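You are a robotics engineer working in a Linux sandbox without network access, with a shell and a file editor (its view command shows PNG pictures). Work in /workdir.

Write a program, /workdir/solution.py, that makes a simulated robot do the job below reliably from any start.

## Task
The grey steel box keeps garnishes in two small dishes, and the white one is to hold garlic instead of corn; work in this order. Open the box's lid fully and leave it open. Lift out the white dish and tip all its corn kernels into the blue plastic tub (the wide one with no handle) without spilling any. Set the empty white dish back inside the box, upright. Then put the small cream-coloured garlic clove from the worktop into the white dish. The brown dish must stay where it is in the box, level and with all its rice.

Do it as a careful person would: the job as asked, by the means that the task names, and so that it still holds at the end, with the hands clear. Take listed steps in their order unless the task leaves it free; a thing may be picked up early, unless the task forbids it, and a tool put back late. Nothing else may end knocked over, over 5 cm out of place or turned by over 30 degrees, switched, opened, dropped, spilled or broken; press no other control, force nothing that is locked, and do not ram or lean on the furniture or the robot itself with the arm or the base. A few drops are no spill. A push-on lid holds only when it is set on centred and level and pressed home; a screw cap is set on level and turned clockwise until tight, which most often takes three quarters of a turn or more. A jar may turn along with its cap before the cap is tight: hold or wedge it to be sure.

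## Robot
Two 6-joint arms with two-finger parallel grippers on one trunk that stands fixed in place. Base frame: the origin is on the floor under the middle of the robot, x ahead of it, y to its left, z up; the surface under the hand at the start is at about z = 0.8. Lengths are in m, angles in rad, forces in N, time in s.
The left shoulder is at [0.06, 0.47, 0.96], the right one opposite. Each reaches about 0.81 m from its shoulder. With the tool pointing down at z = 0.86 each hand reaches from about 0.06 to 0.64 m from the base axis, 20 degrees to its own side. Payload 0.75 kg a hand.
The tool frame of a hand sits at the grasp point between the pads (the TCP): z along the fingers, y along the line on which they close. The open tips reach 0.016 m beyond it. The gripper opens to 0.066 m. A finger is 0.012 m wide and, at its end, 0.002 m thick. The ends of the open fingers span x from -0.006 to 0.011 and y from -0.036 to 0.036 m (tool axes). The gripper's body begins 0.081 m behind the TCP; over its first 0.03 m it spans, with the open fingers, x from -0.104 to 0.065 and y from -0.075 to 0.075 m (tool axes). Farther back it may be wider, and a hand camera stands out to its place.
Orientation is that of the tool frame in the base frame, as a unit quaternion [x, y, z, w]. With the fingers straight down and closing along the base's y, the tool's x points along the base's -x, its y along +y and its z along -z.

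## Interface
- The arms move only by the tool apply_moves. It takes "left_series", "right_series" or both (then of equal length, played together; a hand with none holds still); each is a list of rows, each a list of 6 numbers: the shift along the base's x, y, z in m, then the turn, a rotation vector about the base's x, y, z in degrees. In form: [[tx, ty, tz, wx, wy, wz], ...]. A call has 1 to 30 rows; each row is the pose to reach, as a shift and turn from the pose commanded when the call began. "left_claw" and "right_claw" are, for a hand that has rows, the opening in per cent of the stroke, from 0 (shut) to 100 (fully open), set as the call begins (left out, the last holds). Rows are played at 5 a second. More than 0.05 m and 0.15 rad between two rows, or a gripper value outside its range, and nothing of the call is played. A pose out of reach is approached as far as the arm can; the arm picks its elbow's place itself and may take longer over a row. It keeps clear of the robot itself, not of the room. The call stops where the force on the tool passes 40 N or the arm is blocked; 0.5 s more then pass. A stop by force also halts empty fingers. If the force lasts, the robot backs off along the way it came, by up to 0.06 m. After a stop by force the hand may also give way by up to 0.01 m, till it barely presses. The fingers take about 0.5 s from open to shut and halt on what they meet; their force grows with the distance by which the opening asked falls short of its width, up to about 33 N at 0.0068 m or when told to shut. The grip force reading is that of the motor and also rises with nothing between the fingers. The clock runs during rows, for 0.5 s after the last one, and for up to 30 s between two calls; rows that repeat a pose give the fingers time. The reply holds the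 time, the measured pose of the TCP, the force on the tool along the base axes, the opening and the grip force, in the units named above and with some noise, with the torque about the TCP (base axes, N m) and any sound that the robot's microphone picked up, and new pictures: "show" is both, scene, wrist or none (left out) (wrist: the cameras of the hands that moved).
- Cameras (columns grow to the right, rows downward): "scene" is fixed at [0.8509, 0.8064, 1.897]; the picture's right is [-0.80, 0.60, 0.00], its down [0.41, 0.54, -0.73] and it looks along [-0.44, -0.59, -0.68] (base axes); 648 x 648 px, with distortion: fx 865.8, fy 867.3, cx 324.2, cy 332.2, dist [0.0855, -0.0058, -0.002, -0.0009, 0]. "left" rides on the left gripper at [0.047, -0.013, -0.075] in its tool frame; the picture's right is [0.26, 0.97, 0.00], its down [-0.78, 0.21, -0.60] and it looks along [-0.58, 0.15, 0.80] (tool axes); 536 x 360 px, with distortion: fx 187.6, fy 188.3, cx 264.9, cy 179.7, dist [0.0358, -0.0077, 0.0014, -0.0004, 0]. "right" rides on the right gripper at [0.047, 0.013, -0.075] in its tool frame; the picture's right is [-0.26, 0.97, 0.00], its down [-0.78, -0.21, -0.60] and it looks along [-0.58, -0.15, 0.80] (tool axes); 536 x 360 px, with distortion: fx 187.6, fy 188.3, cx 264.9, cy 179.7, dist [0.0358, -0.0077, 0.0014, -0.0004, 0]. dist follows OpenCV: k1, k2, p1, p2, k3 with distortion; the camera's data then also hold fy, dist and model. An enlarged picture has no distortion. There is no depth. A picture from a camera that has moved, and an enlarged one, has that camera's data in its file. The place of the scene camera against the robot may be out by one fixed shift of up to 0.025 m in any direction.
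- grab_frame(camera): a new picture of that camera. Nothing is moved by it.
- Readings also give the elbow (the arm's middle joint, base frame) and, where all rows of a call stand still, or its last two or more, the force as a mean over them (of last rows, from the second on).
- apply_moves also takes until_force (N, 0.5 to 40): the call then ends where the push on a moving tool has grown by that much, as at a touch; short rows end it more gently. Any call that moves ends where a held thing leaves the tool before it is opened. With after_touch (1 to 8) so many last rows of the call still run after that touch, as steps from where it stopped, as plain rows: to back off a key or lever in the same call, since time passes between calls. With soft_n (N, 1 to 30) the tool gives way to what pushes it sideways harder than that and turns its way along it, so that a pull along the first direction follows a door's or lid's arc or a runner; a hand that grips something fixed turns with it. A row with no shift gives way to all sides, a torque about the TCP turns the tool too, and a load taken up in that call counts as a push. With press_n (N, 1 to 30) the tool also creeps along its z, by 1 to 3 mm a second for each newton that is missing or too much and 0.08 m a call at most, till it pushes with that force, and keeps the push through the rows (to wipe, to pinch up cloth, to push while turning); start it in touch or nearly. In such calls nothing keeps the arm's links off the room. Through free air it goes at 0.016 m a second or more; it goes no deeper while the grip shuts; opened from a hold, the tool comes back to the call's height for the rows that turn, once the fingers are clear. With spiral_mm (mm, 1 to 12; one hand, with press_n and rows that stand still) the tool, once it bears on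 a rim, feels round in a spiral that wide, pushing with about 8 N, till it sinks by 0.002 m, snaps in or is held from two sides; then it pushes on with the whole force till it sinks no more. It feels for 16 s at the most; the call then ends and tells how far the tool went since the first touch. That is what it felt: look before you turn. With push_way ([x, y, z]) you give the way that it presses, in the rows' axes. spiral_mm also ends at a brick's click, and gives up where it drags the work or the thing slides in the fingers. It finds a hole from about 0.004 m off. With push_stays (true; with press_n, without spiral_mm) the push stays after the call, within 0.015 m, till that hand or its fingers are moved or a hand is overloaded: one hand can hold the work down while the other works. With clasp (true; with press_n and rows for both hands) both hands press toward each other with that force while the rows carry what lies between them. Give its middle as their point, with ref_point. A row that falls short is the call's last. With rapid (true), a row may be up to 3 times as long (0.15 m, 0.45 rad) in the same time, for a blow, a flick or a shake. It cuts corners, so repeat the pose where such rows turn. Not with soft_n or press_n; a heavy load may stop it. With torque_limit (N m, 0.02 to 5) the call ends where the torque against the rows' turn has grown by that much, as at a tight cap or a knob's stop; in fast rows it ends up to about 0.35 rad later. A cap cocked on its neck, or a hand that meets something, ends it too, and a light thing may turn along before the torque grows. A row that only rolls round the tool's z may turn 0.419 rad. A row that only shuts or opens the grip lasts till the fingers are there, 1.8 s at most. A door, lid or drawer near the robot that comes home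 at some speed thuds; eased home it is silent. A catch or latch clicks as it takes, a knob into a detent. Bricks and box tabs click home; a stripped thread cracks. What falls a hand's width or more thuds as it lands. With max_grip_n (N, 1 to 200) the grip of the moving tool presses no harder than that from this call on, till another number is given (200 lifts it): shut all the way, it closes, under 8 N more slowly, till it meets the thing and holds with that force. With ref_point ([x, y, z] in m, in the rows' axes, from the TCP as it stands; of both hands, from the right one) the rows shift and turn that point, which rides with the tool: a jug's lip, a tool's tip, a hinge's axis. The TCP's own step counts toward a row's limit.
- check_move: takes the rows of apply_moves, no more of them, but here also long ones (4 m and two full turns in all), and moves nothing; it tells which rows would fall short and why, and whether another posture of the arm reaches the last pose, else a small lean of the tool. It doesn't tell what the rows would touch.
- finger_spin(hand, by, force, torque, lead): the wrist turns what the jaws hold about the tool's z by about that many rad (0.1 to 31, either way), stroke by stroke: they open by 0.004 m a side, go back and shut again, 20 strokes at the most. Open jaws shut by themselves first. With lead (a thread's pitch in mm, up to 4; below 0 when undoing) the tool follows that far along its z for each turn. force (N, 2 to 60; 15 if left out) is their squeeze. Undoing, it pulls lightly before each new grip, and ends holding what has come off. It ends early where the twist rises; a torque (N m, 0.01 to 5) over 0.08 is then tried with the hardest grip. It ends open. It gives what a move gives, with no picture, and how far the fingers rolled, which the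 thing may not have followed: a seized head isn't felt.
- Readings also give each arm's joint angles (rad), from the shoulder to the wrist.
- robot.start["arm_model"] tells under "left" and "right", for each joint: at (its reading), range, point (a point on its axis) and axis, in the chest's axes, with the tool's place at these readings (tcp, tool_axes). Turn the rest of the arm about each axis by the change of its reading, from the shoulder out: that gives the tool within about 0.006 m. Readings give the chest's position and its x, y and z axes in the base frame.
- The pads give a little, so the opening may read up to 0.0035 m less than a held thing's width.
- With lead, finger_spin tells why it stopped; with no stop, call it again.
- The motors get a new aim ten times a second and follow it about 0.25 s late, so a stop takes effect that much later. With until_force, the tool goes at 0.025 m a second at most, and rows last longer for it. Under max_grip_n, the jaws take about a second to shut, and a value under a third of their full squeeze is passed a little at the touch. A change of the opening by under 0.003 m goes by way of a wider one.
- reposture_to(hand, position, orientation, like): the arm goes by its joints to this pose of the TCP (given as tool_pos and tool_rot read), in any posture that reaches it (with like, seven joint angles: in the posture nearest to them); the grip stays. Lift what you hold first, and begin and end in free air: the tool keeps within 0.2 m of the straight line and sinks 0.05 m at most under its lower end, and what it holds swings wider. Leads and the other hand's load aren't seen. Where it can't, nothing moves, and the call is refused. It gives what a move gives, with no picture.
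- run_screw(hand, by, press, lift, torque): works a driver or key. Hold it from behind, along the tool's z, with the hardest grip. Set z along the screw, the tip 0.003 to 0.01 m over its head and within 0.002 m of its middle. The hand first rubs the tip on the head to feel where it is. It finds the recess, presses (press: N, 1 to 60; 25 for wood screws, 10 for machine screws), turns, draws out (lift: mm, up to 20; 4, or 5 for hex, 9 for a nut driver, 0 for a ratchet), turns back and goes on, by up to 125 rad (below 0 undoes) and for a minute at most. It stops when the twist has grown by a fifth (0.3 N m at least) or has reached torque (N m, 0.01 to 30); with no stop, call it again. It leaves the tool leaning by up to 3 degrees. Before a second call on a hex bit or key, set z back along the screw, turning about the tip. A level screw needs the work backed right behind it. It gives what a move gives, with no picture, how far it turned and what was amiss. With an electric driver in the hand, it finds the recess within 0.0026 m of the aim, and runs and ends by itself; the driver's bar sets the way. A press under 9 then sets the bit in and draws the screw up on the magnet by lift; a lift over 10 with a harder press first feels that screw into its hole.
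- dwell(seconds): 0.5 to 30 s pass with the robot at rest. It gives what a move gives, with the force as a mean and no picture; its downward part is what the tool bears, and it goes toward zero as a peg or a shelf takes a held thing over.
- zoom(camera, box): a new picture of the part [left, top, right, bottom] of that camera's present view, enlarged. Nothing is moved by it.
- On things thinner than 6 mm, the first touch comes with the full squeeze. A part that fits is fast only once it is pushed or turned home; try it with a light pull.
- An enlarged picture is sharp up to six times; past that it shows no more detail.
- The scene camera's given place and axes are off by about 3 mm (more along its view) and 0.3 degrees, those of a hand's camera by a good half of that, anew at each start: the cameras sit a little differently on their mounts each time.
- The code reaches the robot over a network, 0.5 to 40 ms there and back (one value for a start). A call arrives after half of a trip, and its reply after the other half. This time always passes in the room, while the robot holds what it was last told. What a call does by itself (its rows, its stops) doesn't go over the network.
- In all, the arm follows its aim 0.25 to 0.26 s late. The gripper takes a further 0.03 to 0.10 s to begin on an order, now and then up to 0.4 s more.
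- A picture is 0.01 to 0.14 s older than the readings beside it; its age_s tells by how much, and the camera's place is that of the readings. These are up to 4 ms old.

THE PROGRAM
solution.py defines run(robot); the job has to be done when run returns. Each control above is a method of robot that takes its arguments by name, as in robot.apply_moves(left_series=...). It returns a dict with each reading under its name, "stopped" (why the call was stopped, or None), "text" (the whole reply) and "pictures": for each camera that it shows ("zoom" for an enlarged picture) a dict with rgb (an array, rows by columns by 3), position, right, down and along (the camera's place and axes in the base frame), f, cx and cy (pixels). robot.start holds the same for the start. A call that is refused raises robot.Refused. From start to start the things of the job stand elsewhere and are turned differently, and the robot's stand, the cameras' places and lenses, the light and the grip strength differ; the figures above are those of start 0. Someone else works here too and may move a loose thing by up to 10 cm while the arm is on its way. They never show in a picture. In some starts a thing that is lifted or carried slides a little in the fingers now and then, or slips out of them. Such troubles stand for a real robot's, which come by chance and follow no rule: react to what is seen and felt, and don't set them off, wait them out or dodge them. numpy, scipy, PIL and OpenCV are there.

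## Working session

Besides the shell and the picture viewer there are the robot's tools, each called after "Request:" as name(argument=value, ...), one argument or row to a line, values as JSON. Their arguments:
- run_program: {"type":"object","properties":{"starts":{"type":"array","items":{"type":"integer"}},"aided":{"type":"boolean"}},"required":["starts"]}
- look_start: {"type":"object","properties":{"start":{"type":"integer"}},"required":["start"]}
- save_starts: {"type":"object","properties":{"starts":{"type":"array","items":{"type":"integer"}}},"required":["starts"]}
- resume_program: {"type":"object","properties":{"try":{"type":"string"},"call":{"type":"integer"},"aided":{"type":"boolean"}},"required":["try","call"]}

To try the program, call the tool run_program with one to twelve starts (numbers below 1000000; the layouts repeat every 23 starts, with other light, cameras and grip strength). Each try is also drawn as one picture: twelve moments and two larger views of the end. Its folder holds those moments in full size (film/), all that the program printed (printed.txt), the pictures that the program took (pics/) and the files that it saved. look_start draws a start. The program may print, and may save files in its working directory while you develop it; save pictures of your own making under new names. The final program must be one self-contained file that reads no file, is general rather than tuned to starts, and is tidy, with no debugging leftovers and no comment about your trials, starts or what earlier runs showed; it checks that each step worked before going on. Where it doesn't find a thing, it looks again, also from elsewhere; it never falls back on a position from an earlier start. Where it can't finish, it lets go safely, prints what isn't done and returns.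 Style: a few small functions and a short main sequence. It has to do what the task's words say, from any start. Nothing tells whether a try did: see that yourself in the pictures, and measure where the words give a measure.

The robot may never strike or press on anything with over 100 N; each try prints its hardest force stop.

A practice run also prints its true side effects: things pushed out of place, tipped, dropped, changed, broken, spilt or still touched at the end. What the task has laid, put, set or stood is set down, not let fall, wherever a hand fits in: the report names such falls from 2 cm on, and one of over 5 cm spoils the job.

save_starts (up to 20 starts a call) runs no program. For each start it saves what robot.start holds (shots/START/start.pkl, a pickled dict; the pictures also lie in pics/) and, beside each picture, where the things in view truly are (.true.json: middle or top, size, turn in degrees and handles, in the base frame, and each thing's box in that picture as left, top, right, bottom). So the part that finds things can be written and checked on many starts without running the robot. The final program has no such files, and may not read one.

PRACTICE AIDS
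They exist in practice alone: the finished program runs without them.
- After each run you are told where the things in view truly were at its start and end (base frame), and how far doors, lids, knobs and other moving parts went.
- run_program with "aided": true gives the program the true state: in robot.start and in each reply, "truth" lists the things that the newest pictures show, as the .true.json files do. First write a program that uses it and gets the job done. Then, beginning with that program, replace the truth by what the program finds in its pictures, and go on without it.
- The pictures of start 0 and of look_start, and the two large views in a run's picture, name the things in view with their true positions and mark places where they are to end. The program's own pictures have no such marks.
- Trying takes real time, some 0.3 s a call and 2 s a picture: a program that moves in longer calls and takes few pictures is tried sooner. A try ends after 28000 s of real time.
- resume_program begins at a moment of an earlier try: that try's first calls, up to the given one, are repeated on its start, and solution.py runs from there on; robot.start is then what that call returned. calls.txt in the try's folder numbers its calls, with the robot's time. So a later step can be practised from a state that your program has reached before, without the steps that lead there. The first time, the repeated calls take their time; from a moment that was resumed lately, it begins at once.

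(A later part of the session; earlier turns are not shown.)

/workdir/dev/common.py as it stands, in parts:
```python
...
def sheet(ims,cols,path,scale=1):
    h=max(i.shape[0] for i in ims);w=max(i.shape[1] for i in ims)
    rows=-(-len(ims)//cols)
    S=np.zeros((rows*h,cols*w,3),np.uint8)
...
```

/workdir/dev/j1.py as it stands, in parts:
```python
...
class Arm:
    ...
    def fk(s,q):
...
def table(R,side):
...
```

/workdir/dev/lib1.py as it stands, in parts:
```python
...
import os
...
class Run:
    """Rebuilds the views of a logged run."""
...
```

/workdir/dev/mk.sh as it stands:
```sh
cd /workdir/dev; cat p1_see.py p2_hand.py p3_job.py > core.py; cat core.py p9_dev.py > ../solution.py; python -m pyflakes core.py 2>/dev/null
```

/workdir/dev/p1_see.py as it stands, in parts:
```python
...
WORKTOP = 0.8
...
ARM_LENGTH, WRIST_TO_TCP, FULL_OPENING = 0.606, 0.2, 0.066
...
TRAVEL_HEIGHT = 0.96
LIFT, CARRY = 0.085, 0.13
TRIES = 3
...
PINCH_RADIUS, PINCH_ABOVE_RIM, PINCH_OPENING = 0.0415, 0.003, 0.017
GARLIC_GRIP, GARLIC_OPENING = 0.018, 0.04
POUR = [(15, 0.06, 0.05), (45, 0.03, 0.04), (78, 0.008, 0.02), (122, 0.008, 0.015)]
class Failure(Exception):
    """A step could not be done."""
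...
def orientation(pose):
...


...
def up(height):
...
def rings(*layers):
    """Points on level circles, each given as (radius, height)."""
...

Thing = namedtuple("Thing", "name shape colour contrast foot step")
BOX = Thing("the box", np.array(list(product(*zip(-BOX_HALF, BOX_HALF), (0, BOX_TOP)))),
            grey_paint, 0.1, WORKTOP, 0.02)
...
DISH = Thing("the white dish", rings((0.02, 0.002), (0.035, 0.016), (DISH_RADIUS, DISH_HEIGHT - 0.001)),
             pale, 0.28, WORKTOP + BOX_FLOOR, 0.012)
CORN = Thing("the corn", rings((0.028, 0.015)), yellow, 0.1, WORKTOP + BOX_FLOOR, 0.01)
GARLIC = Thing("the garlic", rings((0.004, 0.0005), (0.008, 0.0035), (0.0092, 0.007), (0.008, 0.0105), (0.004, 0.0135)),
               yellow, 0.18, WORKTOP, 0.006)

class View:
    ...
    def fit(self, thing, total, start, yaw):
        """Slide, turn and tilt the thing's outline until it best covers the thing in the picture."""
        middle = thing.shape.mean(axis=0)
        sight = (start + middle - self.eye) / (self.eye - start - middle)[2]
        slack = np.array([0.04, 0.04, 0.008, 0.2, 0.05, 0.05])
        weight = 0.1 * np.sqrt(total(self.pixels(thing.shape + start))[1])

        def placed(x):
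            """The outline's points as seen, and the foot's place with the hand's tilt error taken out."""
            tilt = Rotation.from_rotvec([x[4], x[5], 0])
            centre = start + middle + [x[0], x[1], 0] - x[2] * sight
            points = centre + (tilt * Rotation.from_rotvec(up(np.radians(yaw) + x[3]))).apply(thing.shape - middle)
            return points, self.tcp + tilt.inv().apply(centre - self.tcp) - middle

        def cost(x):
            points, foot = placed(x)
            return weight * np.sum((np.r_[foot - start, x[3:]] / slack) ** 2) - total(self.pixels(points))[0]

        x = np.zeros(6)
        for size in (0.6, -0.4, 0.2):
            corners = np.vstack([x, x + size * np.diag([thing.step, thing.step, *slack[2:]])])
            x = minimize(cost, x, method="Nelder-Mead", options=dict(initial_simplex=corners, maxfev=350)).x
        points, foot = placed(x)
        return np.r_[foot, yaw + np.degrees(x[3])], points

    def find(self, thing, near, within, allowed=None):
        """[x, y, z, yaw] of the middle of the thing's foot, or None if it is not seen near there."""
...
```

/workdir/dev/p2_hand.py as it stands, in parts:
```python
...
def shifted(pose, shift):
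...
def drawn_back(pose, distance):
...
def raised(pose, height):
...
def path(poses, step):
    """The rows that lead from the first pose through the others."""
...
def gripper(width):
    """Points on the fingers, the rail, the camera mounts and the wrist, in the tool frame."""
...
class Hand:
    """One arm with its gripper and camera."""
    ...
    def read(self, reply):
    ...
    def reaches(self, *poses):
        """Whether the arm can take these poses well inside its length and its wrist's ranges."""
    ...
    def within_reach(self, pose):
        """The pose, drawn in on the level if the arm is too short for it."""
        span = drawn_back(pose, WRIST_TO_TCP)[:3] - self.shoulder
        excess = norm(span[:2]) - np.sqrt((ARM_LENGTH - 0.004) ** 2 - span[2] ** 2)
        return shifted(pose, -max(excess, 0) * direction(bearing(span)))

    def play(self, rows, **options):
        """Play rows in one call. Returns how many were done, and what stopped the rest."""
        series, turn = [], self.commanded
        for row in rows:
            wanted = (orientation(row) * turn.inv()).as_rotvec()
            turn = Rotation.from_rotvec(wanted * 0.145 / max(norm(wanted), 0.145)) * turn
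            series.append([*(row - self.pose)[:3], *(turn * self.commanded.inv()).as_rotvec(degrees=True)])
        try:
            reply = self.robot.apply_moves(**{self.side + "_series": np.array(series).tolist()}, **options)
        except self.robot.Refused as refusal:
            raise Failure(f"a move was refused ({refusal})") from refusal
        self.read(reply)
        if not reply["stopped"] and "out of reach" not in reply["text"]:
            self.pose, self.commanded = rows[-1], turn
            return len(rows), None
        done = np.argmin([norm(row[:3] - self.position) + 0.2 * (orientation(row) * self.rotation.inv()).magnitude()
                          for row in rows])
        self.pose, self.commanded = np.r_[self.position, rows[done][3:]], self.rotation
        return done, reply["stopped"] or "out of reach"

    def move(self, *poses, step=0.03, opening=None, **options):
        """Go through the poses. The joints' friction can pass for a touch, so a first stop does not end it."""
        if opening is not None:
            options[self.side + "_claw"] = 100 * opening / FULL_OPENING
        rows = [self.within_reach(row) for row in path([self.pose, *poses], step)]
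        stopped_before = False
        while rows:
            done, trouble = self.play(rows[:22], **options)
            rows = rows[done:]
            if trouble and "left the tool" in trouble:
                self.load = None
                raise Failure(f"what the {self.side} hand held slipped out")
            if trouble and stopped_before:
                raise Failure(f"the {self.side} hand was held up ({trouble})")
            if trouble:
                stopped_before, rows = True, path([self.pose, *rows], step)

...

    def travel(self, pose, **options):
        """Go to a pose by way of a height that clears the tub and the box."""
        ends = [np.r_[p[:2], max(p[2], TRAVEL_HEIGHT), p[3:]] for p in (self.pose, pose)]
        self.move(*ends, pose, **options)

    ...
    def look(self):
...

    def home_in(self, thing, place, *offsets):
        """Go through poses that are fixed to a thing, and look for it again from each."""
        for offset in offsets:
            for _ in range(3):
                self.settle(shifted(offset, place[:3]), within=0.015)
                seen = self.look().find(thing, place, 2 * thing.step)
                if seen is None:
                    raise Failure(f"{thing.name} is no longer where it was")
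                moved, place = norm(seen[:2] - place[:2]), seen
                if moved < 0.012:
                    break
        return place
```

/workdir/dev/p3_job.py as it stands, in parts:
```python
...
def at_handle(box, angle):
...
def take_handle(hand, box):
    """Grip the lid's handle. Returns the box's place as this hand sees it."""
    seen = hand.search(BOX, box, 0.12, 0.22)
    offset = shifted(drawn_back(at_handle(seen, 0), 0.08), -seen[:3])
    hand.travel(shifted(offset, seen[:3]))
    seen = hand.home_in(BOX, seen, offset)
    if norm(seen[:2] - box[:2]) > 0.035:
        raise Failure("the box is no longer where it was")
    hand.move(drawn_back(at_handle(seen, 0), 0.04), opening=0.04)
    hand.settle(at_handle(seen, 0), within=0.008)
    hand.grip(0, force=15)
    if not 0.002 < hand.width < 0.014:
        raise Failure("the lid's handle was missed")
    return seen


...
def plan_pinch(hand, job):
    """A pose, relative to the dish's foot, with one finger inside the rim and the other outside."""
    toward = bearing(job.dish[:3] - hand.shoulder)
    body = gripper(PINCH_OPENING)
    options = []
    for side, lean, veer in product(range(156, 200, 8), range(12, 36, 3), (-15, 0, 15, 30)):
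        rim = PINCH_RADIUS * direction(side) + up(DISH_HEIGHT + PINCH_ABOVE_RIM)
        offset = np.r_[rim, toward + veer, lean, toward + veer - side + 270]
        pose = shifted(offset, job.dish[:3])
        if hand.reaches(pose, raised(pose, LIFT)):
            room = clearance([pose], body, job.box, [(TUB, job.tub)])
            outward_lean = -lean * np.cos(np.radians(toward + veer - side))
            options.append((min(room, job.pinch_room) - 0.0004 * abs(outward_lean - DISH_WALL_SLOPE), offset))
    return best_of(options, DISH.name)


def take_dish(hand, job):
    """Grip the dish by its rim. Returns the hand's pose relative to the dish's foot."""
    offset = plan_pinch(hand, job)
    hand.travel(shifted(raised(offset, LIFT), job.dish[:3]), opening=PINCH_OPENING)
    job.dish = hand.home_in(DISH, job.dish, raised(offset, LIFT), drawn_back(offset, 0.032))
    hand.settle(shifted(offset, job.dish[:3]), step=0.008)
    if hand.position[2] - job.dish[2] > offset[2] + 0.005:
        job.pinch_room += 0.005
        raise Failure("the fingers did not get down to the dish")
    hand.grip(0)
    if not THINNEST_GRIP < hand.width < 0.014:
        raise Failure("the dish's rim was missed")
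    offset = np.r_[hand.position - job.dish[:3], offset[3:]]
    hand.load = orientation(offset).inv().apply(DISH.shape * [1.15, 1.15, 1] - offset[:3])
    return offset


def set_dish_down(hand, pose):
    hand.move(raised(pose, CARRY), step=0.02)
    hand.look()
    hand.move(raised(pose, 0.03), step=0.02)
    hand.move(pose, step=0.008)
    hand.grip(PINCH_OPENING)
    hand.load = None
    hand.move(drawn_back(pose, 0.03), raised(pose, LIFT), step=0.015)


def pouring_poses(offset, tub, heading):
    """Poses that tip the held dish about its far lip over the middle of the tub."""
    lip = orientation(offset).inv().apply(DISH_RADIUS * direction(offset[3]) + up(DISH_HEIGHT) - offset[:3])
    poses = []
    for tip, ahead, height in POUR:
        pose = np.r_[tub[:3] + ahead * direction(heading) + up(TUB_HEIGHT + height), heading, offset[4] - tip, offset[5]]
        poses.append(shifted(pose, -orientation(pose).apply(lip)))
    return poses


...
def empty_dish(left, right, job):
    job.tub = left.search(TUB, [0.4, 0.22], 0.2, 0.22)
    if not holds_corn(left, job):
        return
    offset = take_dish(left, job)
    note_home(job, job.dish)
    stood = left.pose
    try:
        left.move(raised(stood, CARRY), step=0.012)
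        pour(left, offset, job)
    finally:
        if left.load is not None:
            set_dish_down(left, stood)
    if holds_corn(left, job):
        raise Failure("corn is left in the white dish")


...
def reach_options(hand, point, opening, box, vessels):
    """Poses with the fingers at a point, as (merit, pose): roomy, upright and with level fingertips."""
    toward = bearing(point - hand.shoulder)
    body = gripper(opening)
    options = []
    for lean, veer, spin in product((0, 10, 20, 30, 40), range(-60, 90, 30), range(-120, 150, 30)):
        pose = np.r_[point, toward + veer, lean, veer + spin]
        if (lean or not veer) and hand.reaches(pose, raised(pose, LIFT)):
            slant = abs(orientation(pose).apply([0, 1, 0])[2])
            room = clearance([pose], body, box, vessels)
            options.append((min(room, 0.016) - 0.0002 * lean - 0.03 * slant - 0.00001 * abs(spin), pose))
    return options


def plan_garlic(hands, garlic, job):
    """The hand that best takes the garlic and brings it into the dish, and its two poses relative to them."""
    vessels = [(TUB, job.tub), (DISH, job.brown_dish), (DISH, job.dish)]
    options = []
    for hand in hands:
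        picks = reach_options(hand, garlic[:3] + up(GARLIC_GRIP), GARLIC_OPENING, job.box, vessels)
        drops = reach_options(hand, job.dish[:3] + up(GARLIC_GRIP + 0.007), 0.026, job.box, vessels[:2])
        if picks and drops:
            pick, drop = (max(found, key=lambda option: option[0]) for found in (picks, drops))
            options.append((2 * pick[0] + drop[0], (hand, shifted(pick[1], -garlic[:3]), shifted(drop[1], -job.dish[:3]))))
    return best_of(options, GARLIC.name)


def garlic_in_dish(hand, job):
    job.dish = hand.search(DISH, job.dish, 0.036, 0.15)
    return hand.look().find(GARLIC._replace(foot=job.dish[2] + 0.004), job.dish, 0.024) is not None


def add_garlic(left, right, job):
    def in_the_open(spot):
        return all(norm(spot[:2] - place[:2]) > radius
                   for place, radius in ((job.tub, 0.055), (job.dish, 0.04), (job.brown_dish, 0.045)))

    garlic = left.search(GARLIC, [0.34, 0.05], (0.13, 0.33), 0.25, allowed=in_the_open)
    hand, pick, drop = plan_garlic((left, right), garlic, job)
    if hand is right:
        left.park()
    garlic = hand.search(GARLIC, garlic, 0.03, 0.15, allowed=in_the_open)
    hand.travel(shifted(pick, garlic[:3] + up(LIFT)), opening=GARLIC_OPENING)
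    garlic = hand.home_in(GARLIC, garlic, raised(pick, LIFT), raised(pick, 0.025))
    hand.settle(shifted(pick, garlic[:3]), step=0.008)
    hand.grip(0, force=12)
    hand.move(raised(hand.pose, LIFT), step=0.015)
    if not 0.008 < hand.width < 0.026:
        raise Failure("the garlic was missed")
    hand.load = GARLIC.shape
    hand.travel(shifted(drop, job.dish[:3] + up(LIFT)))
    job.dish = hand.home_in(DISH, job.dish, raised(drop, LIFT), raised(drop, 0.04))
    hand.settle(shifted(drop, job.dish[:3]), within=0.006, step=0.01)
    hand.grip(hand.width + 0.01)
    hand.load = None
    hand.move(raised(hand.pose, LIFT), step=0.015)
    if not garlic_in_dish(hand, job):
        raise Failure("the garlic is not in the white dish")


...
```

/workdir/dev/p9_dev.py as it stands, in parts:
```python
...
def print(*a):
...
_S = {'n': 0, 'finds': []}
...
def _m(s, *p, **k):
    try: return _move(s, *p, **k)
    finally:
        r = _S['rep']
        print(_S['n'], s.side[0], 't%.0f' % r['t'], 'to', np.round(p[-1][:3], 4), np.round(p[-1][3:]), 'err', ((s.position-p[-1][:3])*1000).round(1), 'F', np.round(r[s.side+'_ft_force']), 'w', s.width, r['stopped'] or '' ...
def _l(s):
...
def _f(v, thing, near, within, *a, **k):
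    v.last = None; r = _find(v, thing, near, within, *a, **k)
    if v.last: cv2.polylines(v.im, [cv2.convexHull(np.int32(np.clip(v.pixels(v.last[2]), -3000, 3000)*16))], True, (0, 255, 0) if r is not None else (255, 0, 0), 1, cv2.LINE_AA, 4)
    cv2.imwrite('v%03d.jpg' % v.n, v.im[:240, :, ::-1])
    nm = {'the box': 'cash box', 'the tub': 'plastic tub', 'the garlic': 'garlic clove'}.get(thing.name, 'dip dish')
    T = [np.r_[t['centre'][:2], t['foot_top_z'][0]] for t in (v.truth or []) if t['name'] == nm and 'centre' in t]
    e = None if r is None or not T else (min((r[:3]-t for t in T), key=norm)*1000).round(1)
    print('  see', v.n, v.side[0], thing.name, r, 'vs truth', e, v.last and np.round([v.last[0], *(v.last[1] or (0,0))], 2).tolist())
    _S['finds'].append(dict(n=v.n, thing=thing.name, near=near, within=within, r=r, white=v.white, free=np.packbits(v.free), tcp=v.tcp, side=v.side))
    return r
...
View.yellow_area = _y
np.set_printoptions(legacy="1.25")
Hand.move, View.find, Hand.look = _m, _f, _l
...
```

View /tmp/a.png

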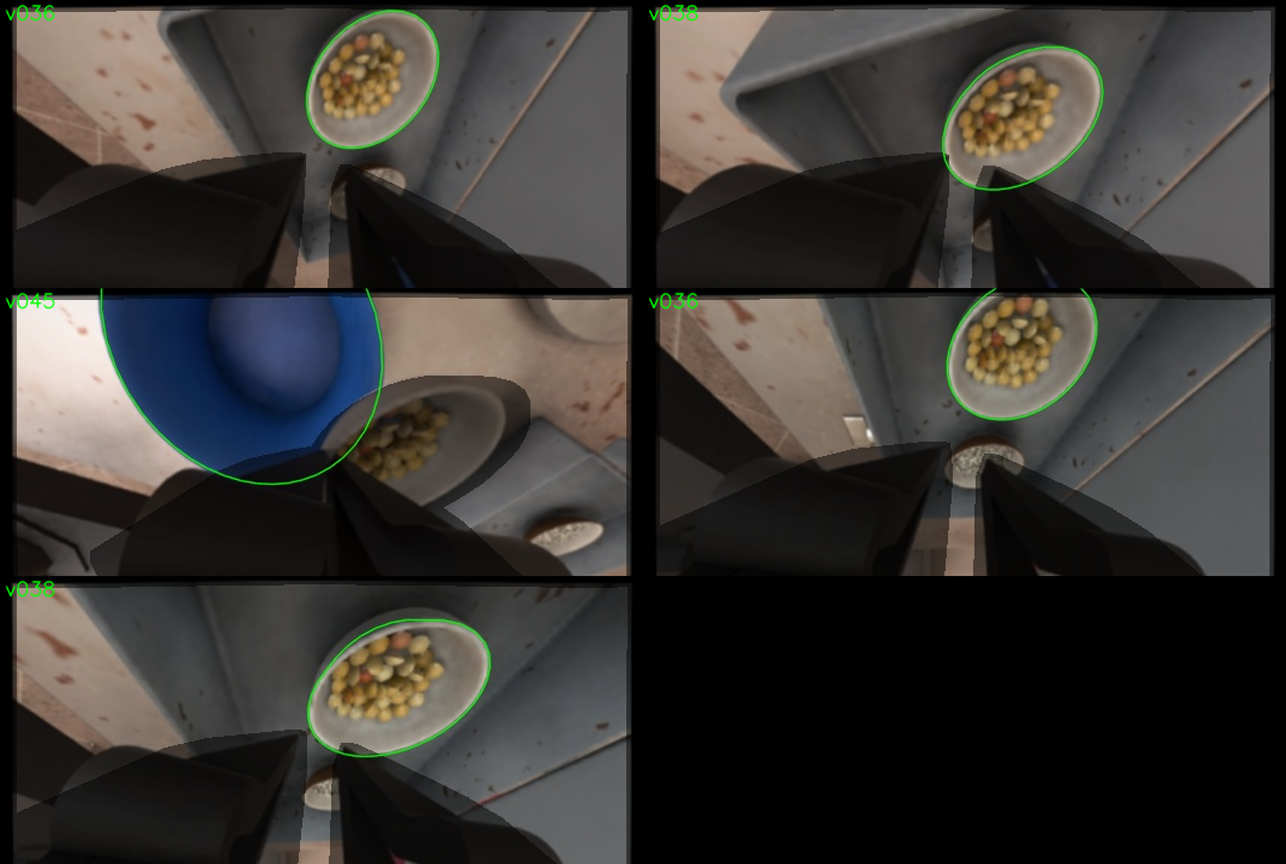

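```bash
cd /workdir/dev; cat > j2.py <<'E'
from j1 import *
ims=[]
for row,(d,side) in enumerate((('014_start16','left'),('014_start12','left'),('014_start8','right'))):
    R=Run(d);T=table(R,side);A=Arm(R.L[0][2],side)
    tau=np.array([-A.fk(t['q'])[2].T@np.r_[R.L[t['i']][2][side+'_ft_force'],R.L[t['i']][2][side+'_wrist_torque']] for t in T])
    r=np.array([t['r'] for t in T]);l=np.array([t['last'] for t in T])
    for c,j in enumerate((0,1,3,4,5,6)):
        im=np.full((200,200,3),255,np.uint8);m=abs(tau[:,j]).max()
        for k in range(-3,4): cv2.line(im,(100+k*30,0),(100+k*30,200),(0,0,0) if k==0 else (220,220,220))
        cv2.line(im,(0,100),(200,100),(0,0,0));cv2.rectangle(im,(0,0),(199,199),(0,160,0))
        for x,y,s in zip(r[:,j],tau[:,j],l[:,j]): cv2.circle(im,(int(100+1500*x),int(100-85*y/m)),2,(255,0,0) if s>.01 else (0,0,255) if s<-.01 else (130,130,130),-1)
        cv2.putText(im,f'j{j+1} {m:.1f}',(3,14),0,.45,(0,0,0));ims.append(im)
sheet(ims,6,'/tmp/a.png')
E
python j2.py
```

```text
(no output)
```

View /tmp/a.png

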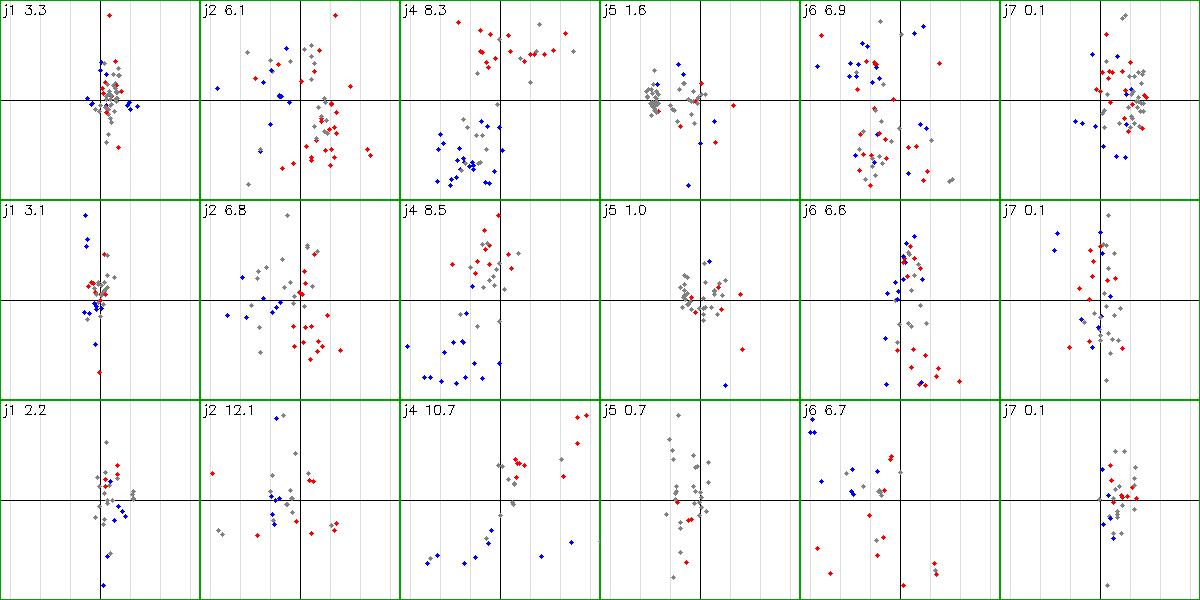

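```bash
cd /workdir/dev; python - <<'E'
from lib1 import *
for d in ('014_start4','014_start8','014_start16'):
    R=Run(d)
    for i,(n,k,r) in enumerate(R.L):
        if r.get('stopped'):
            s='left' if 'left_series' in k else 'right';p=[x for x in R.L[:i] if s+'_tool_pos' in x[2]][-1][2]
            print(d,i,s,r['stopped'][8:16],len(k[s+'_series']),'from',p[s+'_tool_pos'],'to',r[s+'_tool_pos'],'last',np.round(k[s+'_series'][-1],3),'F',r[s+'_ft_force'],'q',r[s+'_joint angles'])
E
f(){ sed -e 's/  */ /g; s/\[ /[/g; s/ \]/]/g; s/the //; s/vs truth/e/' | cut -c1-140; }; grep -B9 -m1 Trouble ../runs/014_start4/mylog.txt | f;  grep -B4 "Trouble.*held" ../runs/014_start16/mylog.txt | f; python tr.py 014_start9 'plastic tub' 'garlic clove'
```

```text
014_start4 76 right in row 1 1 from [0.2705, 0.0217, 0.8181] to [0.2718, 0.022, 0.8181] last [-0.     0.003 -0.002  0.     0.     0.   ] F [6.1, 14.0, 0.0] q [1.157, 0.808, 0.0, 1.124, 0.017, 1.223, -0.569]
014_start4 77 right in row 3 3 from [0.2718, 0.022, 0.8181] to [0.2759, 0.0265, 0.8186] last [-0.001  0.012 -0.019  0.415 -1.271 -0.378] F [5.9, 12.7, -0.9] q [1.161, 0.815, 0.0, 1.108, -0.003, 1.213, -0.559]
014_start8 59 left in row 7 17 from [0.3899, -0.0589, 0.92] to [0.391, -0.0536, 0.9433] last [  0.006   0.037   0.047 -20.442  27.688 100.241] F [-17.4, 28.2, -6.2] q [1.004, 0.866, 0.0, 0.618, 0.014, 1.388, -0.496]
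014_start16 99 left in row 1 20 from [0.4143, -0.0596, 0.9125] to [0.418, -0.0445, 0.9453] last [  0.006   0.04    0.055 -25.779  27.849  91.458] F [-17.6, 27.2, -7.6] q [0.977, 0.871, 0.0, 0.609, -0.047, 1.356, -0.047]
014_start16 100 left in row 5 12 from [0.418, -0.0445, 0.9453] to [0.4205, -0.0442, 0.9482] last [  0.007   0.02    0.029 -14.745  14.985  55.489] F [-9.8, 15.3, -4.6] q [0.979, 0.852, 0.0, 0.637, -0.065, 1.328, 0.209]
68 r t136 to [0.2584 0.0221 0.9635] [68. 0. 68.] err [-1.4 -3.3 0.4] F [2. 3. 1.] w 0.0658 
 see 69 r garlic [0.2672 0.0107 0.7935 -0.6467] e [1.2 -20.3 -6.5] [0.26, 0.32, 0.02]
70 r t141 to [0.2672 0.0107 0.8965] [68. 0. -30.] err [-2.1 -1.8 7.6] F [3. 5. 6.] w 0.0402 
71 r t142 to [0.2694 0.0126 0.8905] [68. 0. -30.] err [-3.7 -2.6 6.4] F [1. 2. 4.] w 0.0402 
 see 72 r garlic [0.2675 0.0223 0.7866 2.5507] e [1.5 -8.7 -13.4] [0.23, 0.32, 0.02]
73 r t144 to [0.2711 0.0249 0.8236] [68. 0. -30.] err [-1.1 -4.7 4.1] F [-2. -2. 4.] w 0.0402 
 see 74 r garlic [0.2701 0.026 0.7875 2.6992] e [4.1 -5. -12.5] [0.17, 0.34, 0.03]
75 r t146 to [0.2713 0.0306 0.8014] [68. 0. -30.] err [-0.8 -8.9 16.7] F [-12. -32. 20.] w 0.0408 
77 r t148 to [0.2709 0.034 0.7995] [68. 0. -30.] err [5. -7.5 19.1] F [6. 13. -1.] w 0.045 stopped in row 3 (right hand): force on the tool 
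Trouble: right hand was held up (stopped in row 3 (right hand): the force on the tool passed its limit at 40 N (the readings are from after 
96 l t171 to [0.4184 -0.0642 0.8338] [-39. 21. 59.] err [-0.6 3.5 8.9] F [4. -7. 9.] w 0.002 
97 l t173 to [0.4184 -0.0642 0.8338] [-39. 21. 59.] err [-2.2 5.6 -0.] F [-14. 22. 1.] w 0.0166 
98 l t174 to [0.4184 -0.0642 0.9188] [-39. 21. 59.] err [-4.1 4.6 -6.3] F [-16. 25. -5.] w 0.0166 
100 l t178 to [0.4246 -0.0241 0.974] [-54. 20. -54.] err [-4.1 -20.1 -25.8] F [-10. 15. -5.] w 0.0166 stopped in row 5 (left hand): force on
Trouble: left hand was held up (stopped in row 5 (left hand): the force on the tool passed its limit at 40 N (the readings are from after th
014_start9 plastic tub 0:[367,228,845,0]
014_start9 garlic clove 0:[283,78,807,0] 74:[285,80,807,21] 75:[354,125,807,12] 76:[353,123,806,27] 77:[353,124,806,23] 93:[344,123,807,23] 94:[344,131,866,25] 95:[414,-19,913,16] 96:[413,-21,904,15] 98:[414,-20,864,15] 100:[415,-13,821,15] 101:[414,-13,819,20] 102:[410,-6,819,20]
```

```bash
cd /workdir/dev; python - <<'E'
s=open('p1_see.py').read()
s=s.replace('"name shape colour contrast foot step")','"name shape colour contrast foot step height_slack", defaults=[0.008])')
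s=s.replace("yellow, 0.18, WORKTOP, 0.006)","yellow, 0.18, WORKTOP, 0.006, 0.0007)")
s=s.replace("slack = np.array([0.04, 0.04, 0.008, 0.2, 0.05, 0.05])","slack = np.array([0.04, 0.04, thing.height_slack, 0.2, 0.05, 0.05])")
s=s.replace("GARLIC_GRIP, GARLIC_OPENING = 0.018, 0.04","GARLIC_MIDDLE, GARLIC_OPENING, DISH_BOTTOM = 0.007, 0.04, 0.006\nPADS = np.array([0.002, 0.0, 0.009])")
s=s.replace("rings((0.004, 0.0005), (0.008, 0.0035), (0.0092, 0.007), (0.008, 0.0105), (0.004, 0.0135))","rings((0.004, 0.001), (0.0076, 0.004), (0.0087, 0.007), (0.0076, 0.0105), (0.004, 0.0135))")
open('p1_see.py','w').write(s)

s=open('p2_hand.py').read()
s=s.replace("(ARM_LENGTH - 0.004)","(ARM_LENGTH - 0.011)")
s=s.replace('''        self.pose, self.commanded = np.r_[self.position, rows[done][3:]], self.rotation
''','''        self.pose, self.commanded = np.r_[self.position, rows[done][3:]], self.rotation
        if "left the tool" in reply["text"]:
            self.load = None
            raise Failure(f"what the {self.side} hand held slipped out")
''')
a=s.index("    def move(self");b=s.index("    def travel(self")
s=s[:a]+'''    def claw(self, opening):
        return {} if opening is None else {self.side + "_claw": 100 * opening / FULL_OPENING}

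    def move(self, *poses, step=0.03, opening=None):
        """Go through the poses. The joints' friction can pass for a touch, so it takes several stops to end it."""
        rows = [self.within_reach(row) for row in path([self.pose, *poses], step)]
        stops = 0
        while rows:
            done, trouble = self.play(rows[:22], **self.claw(opening))
            rows = rows[done:]
            if trouble:
                stops, rows = stops + 1, path([self.pose, *rows], step)
            if stops > 3:
                raise Failure(f"the {self.side} hand was held up ({trouble})")

    def glide(self, pose, way=None):
        """Come down on a line, along the fingers if no way is given, in short steps that each make up
        for the soft arm's straying. A touch ends it and is eased. Returns the height that is left."""
        way = orientation(pose).apply(up(1)) if way is None else way
        rest = (pose[:3] - self.position) @ way
        free_lead = self.pose[:3] - self.position
        while rest > 0:
            rest = max(rest - np.clip(0.3 * rest, 0.0035, 0.012), 0)
            goal = shifted(pose, -rest * way)
            self.play([shifted(goal, self.pose[:3] - self.position)])
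            lag = self.position[2] - goal[2]
            if lag < 0.0015:
                free_lead = self.pose[:3] - self.position
            elif lag > 0.0045 and rest < 0.022:
                self.play([np.r_[self.position + free_lead + up(0.002), pose[3:]]])
                break
        return self.position[2] - pose[2]

    def grip(self, opening, force=200):
        self.play([self.pose] * (5 if force > 8 else 10), max_grip_n=force, **self.claw(opening))

    def fingertips(self):
        """The height of the lowest point of the fingers."""
        return self.position[2] + self.rotation.apply(gripper(self.width))[:, 2].min()

'''+s[b:]
a=s.index("    def home_in(")
s=s[:a]+'''    def home_in(self, thing, place, offset, opening=None, distances=(0.085, 0.042)):
        """Approach a pose that is fixed to a thing, and look for the thing again from each distance."""
        self.travel(drawn_back(shifted(offset, place[:3]), distances[0]), opening=opening)
        for distance in distances:
            if distance < distances[0]:
                self.glide(drawn_back(shifted(offset, place[:3]), distance))
            seen = self.look().find(thing, place, 3 * thing.step)
            if seen is None or norm(seen[:2] - place[:2]) > 0.035:
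                raise Failure(f"{thing.name} is no longer where it was")
            place = seen
        return place
'''
s=s.replace('''    def travel(self, pose, **options):
        """Go to a pose by way of a height that clears the tub and the box."""
        ends = [np.r_[p[:2], max(p[2], TRAVEL_HEIGHT), p[3:]] for p in (self.pose, pose)]
        self.move(*ends, pose, **options)''','''    def travel(self, pose, opening=None):
        """Go to a pose by way of a height that clears the tub and the box."""
        ends = [np.r_[p[:2], max(p[2], TRAVEL_HEIGHT), p[3:]] for p in (self.pose, pose)]
        self.move(*ends, pose, opening=opening)''')
open('p2_hand.py','w').write(s)

s=open('p3_job.py').read()
a=s.index("    offset = shifted(drawn_back(at_handle(seen, 0), 0.08)");b=s.index("    hand.grip(0, force=15)")
s=s[:a]+'''    seen = hand.home_in(BOX, seen, shifted(at_handle(seen, 0), -seen[:3]), distances=[0.08])
    if norm(seen[:2] - box[:2]) > 0.035:
        raise Failure("the box is no longer where it was")
    hand.move(drawn_back(at_handle(seen, 0), 0.04), opening=0.04)
    hand.glide(at_handle(seen, 0))
'''+s[b:]
a=s.index("    hand.travel(shifted(raised(offset, LIFT)");b=s.index("        job.pinch_room += 0.005")
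s=s[:a]+'''    job.dish = hand.home_in(DISH, job.dish, offset, PINCH_OPENING)
    if hand.glide(shifted(offset, job.dish[:3])) > 0.005:
'''+s[b:]
s=s.replace("hand.reaches(pose, raised(pose, LIFT))","hand.reaches(pose, raised(pose, 0.05))")
a=s.index("def set_dish_down");b=s.index("def pouring_poses")
s=s[:a]+'''def set_dish_down(hand, offset, job):
    pose = shifted(offset, job.home[:3])
    hand.move(raised(pose, CARRY), step=0.02)
    hand.look()
    hand.move(raised(pose, 0.08), step=0.02)
    hand.glide(raised(pose, -0.003), way=up(-1))
    hand.grip(PINCH_OPENING)
    hand.load = None
    hand.move(drawn_back(hand.pose, LIFT), step=0.015)
    job.dish = job.home


'''+s[b:]
s=s.replace("    stood = left.pose\n","").replace("left.move(raised(stood, CARRY), step=0.012)","left.move(raised(left.pose, CARRY), step=0.012)").replace("set_dish_down(left, stood)","set_dish_down(left, offset, job)")
s=s.replace('''    """Poses with the fingers at a point, as''','''    """Poses with the fingers' pads at a point, as''')
s=s.replace('''        pose = np.r_[point, toward + veer, lean, veer + spin]
''','''        pose = np.r_[point, toward + veer, lean, veer + spin]
        pose = shifted(pose, -orientation(pose).apply(PADS))
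''')
s=s.replace("garlic[:3] + up(GARLIC_GRIP), GARLIC_OPENING","garlic[:3] + up(GARLIC_MIDDLE), GARLIC_OPENING").replace("job.dish[:3] + up(GARLIC_GRIP + 0.007), 0.026","job.dish[:3] + up(DISH_BOTTOM + GARLIC_MIDDLE), 0.026")
a=s.index("    hand.travel(shifted(pick, garlic[:3]");b=s.index("    if not garlic_in_dish(hand, job):")
s=s[:a]+'''    take_garlic(hand, garlic, pick)
    job.dish = hand.home_in(DISH, job.dish, drop)
    hand.glide(shifted(drop, job.dish[:3]))
    hand.grip(hand.width + 0.01)
    hand.load = None
    hand.move(drawn_back(hand.pose, LIFT), step=0.015)
'''+s[b:]
s=s.replace('''def garlic_in_dish(''','''def take_garlic(hand, garlic, pick):
    """Feel for the worktop with the garlic between the open fingers, see that it lies right, and lift it."""
    thing = GARLIC
    for _ in range(TRIES):
        garlic = hand.home_in(thing, garlic, pick, GARLIC_OPENING)
        hand.glide(drawn_back(shifted(pick, garlic[:3]), -0.01))
        thing = GARLIC._replace(foot=hand.fingertips())
        garlic = hand.look().find(thing, garlic, 0.018)
        if garlic is None:
            raise Failure("the garlic is no longer where it was")
        astray = hand.rotation.inv().apply(garlic[:3] + up(GARLIC_MIDDLE) - hand.position) - PADS
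        print('astray', astray * 1000, thing.foot)
        if abs(astray[0]) < 0.004 and abs(astray[1]) < 0.007:
            break
        hand.move(drawn_back(hand.pose, LIFT))
    else:
        raise Failure("the fingers did not get round the garlic")
    hand.grip(0, force=7)
    if not 0.008 < hand.width < 0.026:
        raise Failure("the garlic was missed")
    hand.load = GARLIC.shape
    hand.move(drawn_back(hand.pose, LIFT), step=0.015)


def garlic_in_dish(''')
s=s.replace("GARLIC._replace(foot=job.dish[2] + 0.004)","GARLIC._replace(foot=job.dish[2] + DISH_BOTTOM)")
open('p3_job.py','w').write(s)

s=open('p9_dev.py').read()
s=s.replace("np.set_printoptions(legacy","""_glide, _grip, _play = Hand.glide, Hand.grip, Hand.play
def _p(s, rows, **k):
    p0 = s.pose[:3]-s.position
    r = _play(s, rows, **k); _S.setdefault('steps', []).append(((s.position-rows[-1][:3]+p0)*1000).round().astype(int).tolist())
    if r[1]: print('Stop', _S['n'], r[1][:62]) if 0 else print('stop', _S['n'], r[1][:70])
    return r
def _g(s, pose, **k):
    _S['steps'] = []; r = _glide(s, pose, **k)
    print(_S['n'], s.side[0], 'glide', np.round(pose[:3], 4), 'err', ((s.position-pose[:3])*1000).round(1), 'w', s.width, str(_S['steps']).replace(' ', '').replace('],[', ' ')); return r
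def _gr(s, o, **k):
    p = s.position; _grip(s, o, **k); print(_S['n'], s.side[0], 'grip', round(o, 3), 'w', s.width, 'moved', ((s.position-p)*1000).round(1))
Hand.glide, Hand.grip, Hand.play = _g, _gr, _p
np.set_printoptions(legacy""")
open('p9_dev.py','w').write(s)
E
sh mk.sh; cat > lg.sh <<'E'
# lg.sh run pattern after [before]
grep -m1 -B${4:-0} -A$3 "$2" /workdir/runs/$1/mylog.txt | sed -e 's/  */ /g; s/\[ /[/g; s/ \]/]/g; s/the //; s/vs truth/e/; s/0\.\([0-9]\)/.\1/g' | cut -c1-170
E
```

```text
(no output)
```

Request:
run_program(
  starts=[4,8,12,16],
  aided=true,
)

```text
start 4: the program ran to its end; ended at 199 s after 142 calls; force stops 0; side effects: none; picture: runs/015_start4/film.png
truly, at the start (base frame, m): cash box lid middle [0.429, -0.07, 0.873], turned to -0.0 degrees (shut 0.0, open 100.0); plastic tub middle [0.394, 0.143, 0.845], turned 1.0 degrees; garlic clove middle [0.266, 0.031, 0.807], turned -11.0 degrees; cash box hook middle [0.331, -0.081, 0.834], turned to 80.0 degrees (shut 0.0, open 80.0); cash box middle [0.43, -0.07, 0.832], turned -90.0 degrees; press lever middle [0.65, -0.05, 0.997], turned to 115.0 degrees (shut -14.0, open 115.0)
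truly, at the end (base frame, m): cash box lid middle [0.541, -0.073, 0.953], turned to 100.0 degrees (shut 0.0, open 100.0); dip dish middle [0.419, -0.022, 0.819], turned -88.0 degrees; plastic tub middle [0.394, 0.143, 0.845], turned 1.0 degrees; cash box top [0.428, -0.074, 0.804], turned -89.0 degrees; garlic clove middle [0.419, -0.019, 0.819], turned -30.0 degrees; dip dish middle [0.428, -0.134, 0.819], turned -89.0 degrees; plastic cup middle [0.57, -0.4, 0.854], turned -90.0 degrees; kitchen scale tare button middle [0.544, 0.415, 0.819], slid to -0.0 (shut 0.0, open 0.002); cash box hook middle [0.329, -0.085, 0.834], turned to 80.0 degrees (shut 0.0, open 80.0); press plate middle [0.647, 0.265, 0.933], turned to 105.0 degrees (shut 0.0, open 105.0); enamel mug middle [0.57, -0.54, 0.84], turned -70.0 degrees; cash box middle [0.428, -0.074, 0.832], turned -89.0 degrees; kitchen scale middle [0.63, 0.47, 0.809], turned -90.0 degrees
truly, parts that move: cash box lid turns from 0 (shut) to 100 (open) degrees: -0 at the start, -0 to 100 on the way, 100 at the end; cash box hook turns from 0 (shut) to 80 (open) degrees: 80 at the start, 80 to 80 on the way, 80 at the end; press lever turns from -14 (shut) to 115 (open) degrees: 115 at the start, 115 to 115 on the way, 115 at the end; kitchen scale tare button slides from 0 (shut) to 2 (open) mm: -0 at the start, -0 to -0 on the way, -0 at the end; press plate turns from 0 (shut) to 105 (open) degrees: 105 at the start, 105 to 105 on the way, 105 at the end

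start 8: the program ran to its end; ended at 273 s after 197 calls; force stops 1, the hardest at 40 N; side effects: none; picture: runs/015_start8/film.png
truly, at the start (base frame, m): cash box lid middle [0.429, -0.12, 0.873], turned to -0.0 degrees (shut 0.0, open 100.0); plastic tub middle [0.358, 0.152, 0.845], turned -93.0 degrees; garlic clove middle [0.252, 0.089, 0.807], turned 47.0 degrees; cash box hook middle [0.331, -0.131, 0.834], turned to 80.0 degrees (shut 0.0, open 80.0); cash box middle [0.43, -0.12, 0.832], turned -90.0 degrees; press lever middle [0.65, -0.1, 0.997], turned to 115.0 degrees (shut -14.0, open 115.0); press plate middle [0.647, 0.215, 0.933], turned to 105.0 degrees (shut 0.0, open 105.0)
truly, at the end (base frame, m): cash box lid middle [0.547, -0.124, 0.953], turned to 100.0 degrees (shut 0.0, open 100.0); dip dish middle [0.429, -0.064, 0.819], turned -82.0 degrees; plastic tub middle [0.358, 0.152, 0.845], turned -93.0 degrees; garlic clove middle [0.427, -0.061, 0.818], turned 24.0 degrees; dip dish middle [0.434, -0.185, 0.819], turned -89.0 degrees; cash box hook middle [0.335, -0.136, 0.834], turned to 80.0 degrees (shut 0.0, open 80.0); plastic cup middle [0.57, -0.45, 0.854], turned -90.0 degrees; cash box middle [0.434, -0.125, 0.832], turned -90.0 degrees; press plate middle [0.647, 0.215, 0.933], turned to 105.0 degrees (shut 0.0, open 105.0); enamel mug middle [0.57, -0.59, 0.84], turned -70.0 degrees; kitchen scale middle [0.63, 0.42, 0.809], turned -90.0 degrees
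truly, parts that move: cash box lid turns from 0 (shut) to 100 (open) degrees: -0 at the start, -0 to 100 on the way, 100 at the end; cash box hook turns from 0 (shut) to 80 (open) degrees: 80 at the start, 80 to 80 on the way, 80 at the end; press lever turns from -14 (shut) to 115 (open) degrees: 115 at the start, 115 to 115 on the way, 115 at the end; press plate turns from 0 (shut) to 105 (open) degrees: 105 at the start, 105 to 105 on the way, 105 at the end; kitchen scale tare button slides from 0 (shut) to 2 (open) mm: -0 at the start, -0 to -0 on the way, -0 at the end
Trouble: the garlic is no longer where it was

start 12: the program ran to its end; ended at 196 s after 142 calls; force stops 2, the hardest at 40 N; side effects: none; picture: runs/015_start12/film.png
truly, at the start (base frame, m): cash box lid middle [0.429, -0.17, 0.873], turned to -0.0 degrees (shut 0.0, open 100.0); plastic tub middle [0.374, 0.176, 0.845], turned -26.0 degrees; garlic clove middle [0.32, 0.0, 0.807], turned 30.0 degrees; cash box hook middle [0.331, -0.181, 0.834], turned to 80.0 degrees (shut 0.0, open 80.0); cash box middle [0.43, -0.17, 0.832], turned -90.0 degrees; press lever middle [0.65, -0.15, 0.997], turned to 115.0 degrees (shut -14.0, open 115.0)
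truly, at the end (base frame, m): cash box lid middle [0.546, -0.167, 0.953], turned to 100.0 degrees (shut 0.0, open 100.0); dip dish middle [0.423, -0.108, 0.819], turned -111.0 degrees; plastic tub middle [0.374, 0.176, 0.845], turned -26.0 degrees; cash box top [0.433, -0.164, 0.804], turned -92.0 degrees; garlic clove middle [0.421, -0.106, 0.819], turned -15.0 degrees; dip dish middle [0.432, -0.225, 0.819], turned -91.0 degrees; cash box hook middle [0.334, -0.172, 0.834], turned to 80.0 degrees (shut 0.0, open 80.0); cash box middle [0.433, -0.164, 0.832], turned -92.0 degrees; plastic cup middle [0.57, -0.5, 0.854], turned -90.0 degrees; press lever middle [0.65, -0.15, 0.997], turned to 115.0 degrees (shut -14.0, open 115.0); press plate middle [0.647, 0.165, 0.933], turned to 105.0 degrees (shut 0.0, open 105.0); kitchen scale middle [0.63, 0.37, 0.809], turned -90.0 degrees; enamel mug middle [0.57, -0.64, 0.84], turned -70.0 degrees
truly, parts that move: cash box lid turns from 0 (shut) to 100 (open) degrees: -0 at the start, -0 to 100 on the way, 100 at the end; cash box hook turns from 0 (shut) to 80 (open) degrees: 80 at the start, 80 to 80 on the way, 80 at the end; press lever turns from -14 (shut) to 115 (open) degrees: 115 at the start, 115 to 115 on the way, 115 at the end; press plate turns from 0 (shut) to 105 (open) degrees: 105 at the start, 105 to 105 on the way, 105 at the end; kitchen scale tare button slides from 0 (shut) to 2 (open) mm: -0 at the start, -0 to -0 on the way, -0 at the end

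start 16: the program ran to its end; ended at 233 s after 163 calls; force stops 0; side effects: none; picture: runs/015_start16/film.png
truly, at the start (base frame, m): cash box lid middle [0.429, -0.12, 0.873], turned to -0.0 degrees (shut 0.0, open 100.0); plastic tub middle [0.434, 0.171, 0.845], turned -60.0 degrees; garlic clove middle [0.303, -0.099, 0.807], turned -74.0 degrees; cash box hook middle [0.331, -0.131, 0.834], turned to 80.0 degrees (shut 0.0, open 80.0); cash box middle [0.43, -0.12, 0.832], turned -90.0 degrees; press lever middle [0.65, -0.1, 0.997], turned to 115.0 degrees (shut -14.0, open 115.0); press plate middle [0.647, 0.215, 0.933], turned to 105.0 degrees (shut 0.0, open 105.0)
truly, at the end (base frame, m): cash box lid middle [0.54, -0.122, 0.953], turned to 100.0 degrees (shut 0.0, open 100.0); dip dish middle [0.423, -0.068, 0.819], turned -78.0 degrees; plastic tub middle [0.434, 0.171, 0.845], turned -60.0 degrees; cash box top [0.427, -0.123, 0.804], turned -89.0 degrees; garlic clove middle [0.422, -0.067, 0.818], turned -63.0 degrees; dip dish middle [0.427, -0.183, 0.819], turned -89.0 degrees; cash box hook middle [0.328, -0.135, 0.834], turned to 80.0 degrees (shut 0.0, open 80.0); plastic cup middle [0.57, -0.45, 0.854], turned -90.0 degrees; cash box middle [0.427, -0.123, 0.832], turned -89.0 degrees; press plate middle [0.647, 0.215, 0.933], turned to 105.0 degrees (shut 0.0, open 105.0); enamel mug middle [0.57, -0.59, 0.84], turned -70.0 degrees; kitchen scale middle [0.63, 0.42, 0.809], turned -90.0 degrees
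truly, parts that move: cash box lid turns from 0 (shut) to 100 (open) degrees: -0 at the start, -0 to 100 on the way, 100 at the end; cash box hook turns from 0 (shut) to 80 (open) degrees: 80 at the start, 80 to 80 on the way, 80 at the end; press lever turns from -14 (shut) to 115 (open) degrees: 115 at the start, 115 to 115 on the way, 115 at the end; press plate turns from 0 (shut) to 105 (open) degrees: 105 at the start, 105 to 105 on the way, 105 at the end; kitchen scale tare button slides from 0 (shut) to 2 (open) mm: -0 at the start, -0 to -0 on the way, -0 at the end
Trouble: the garlic is no longer where it was
```

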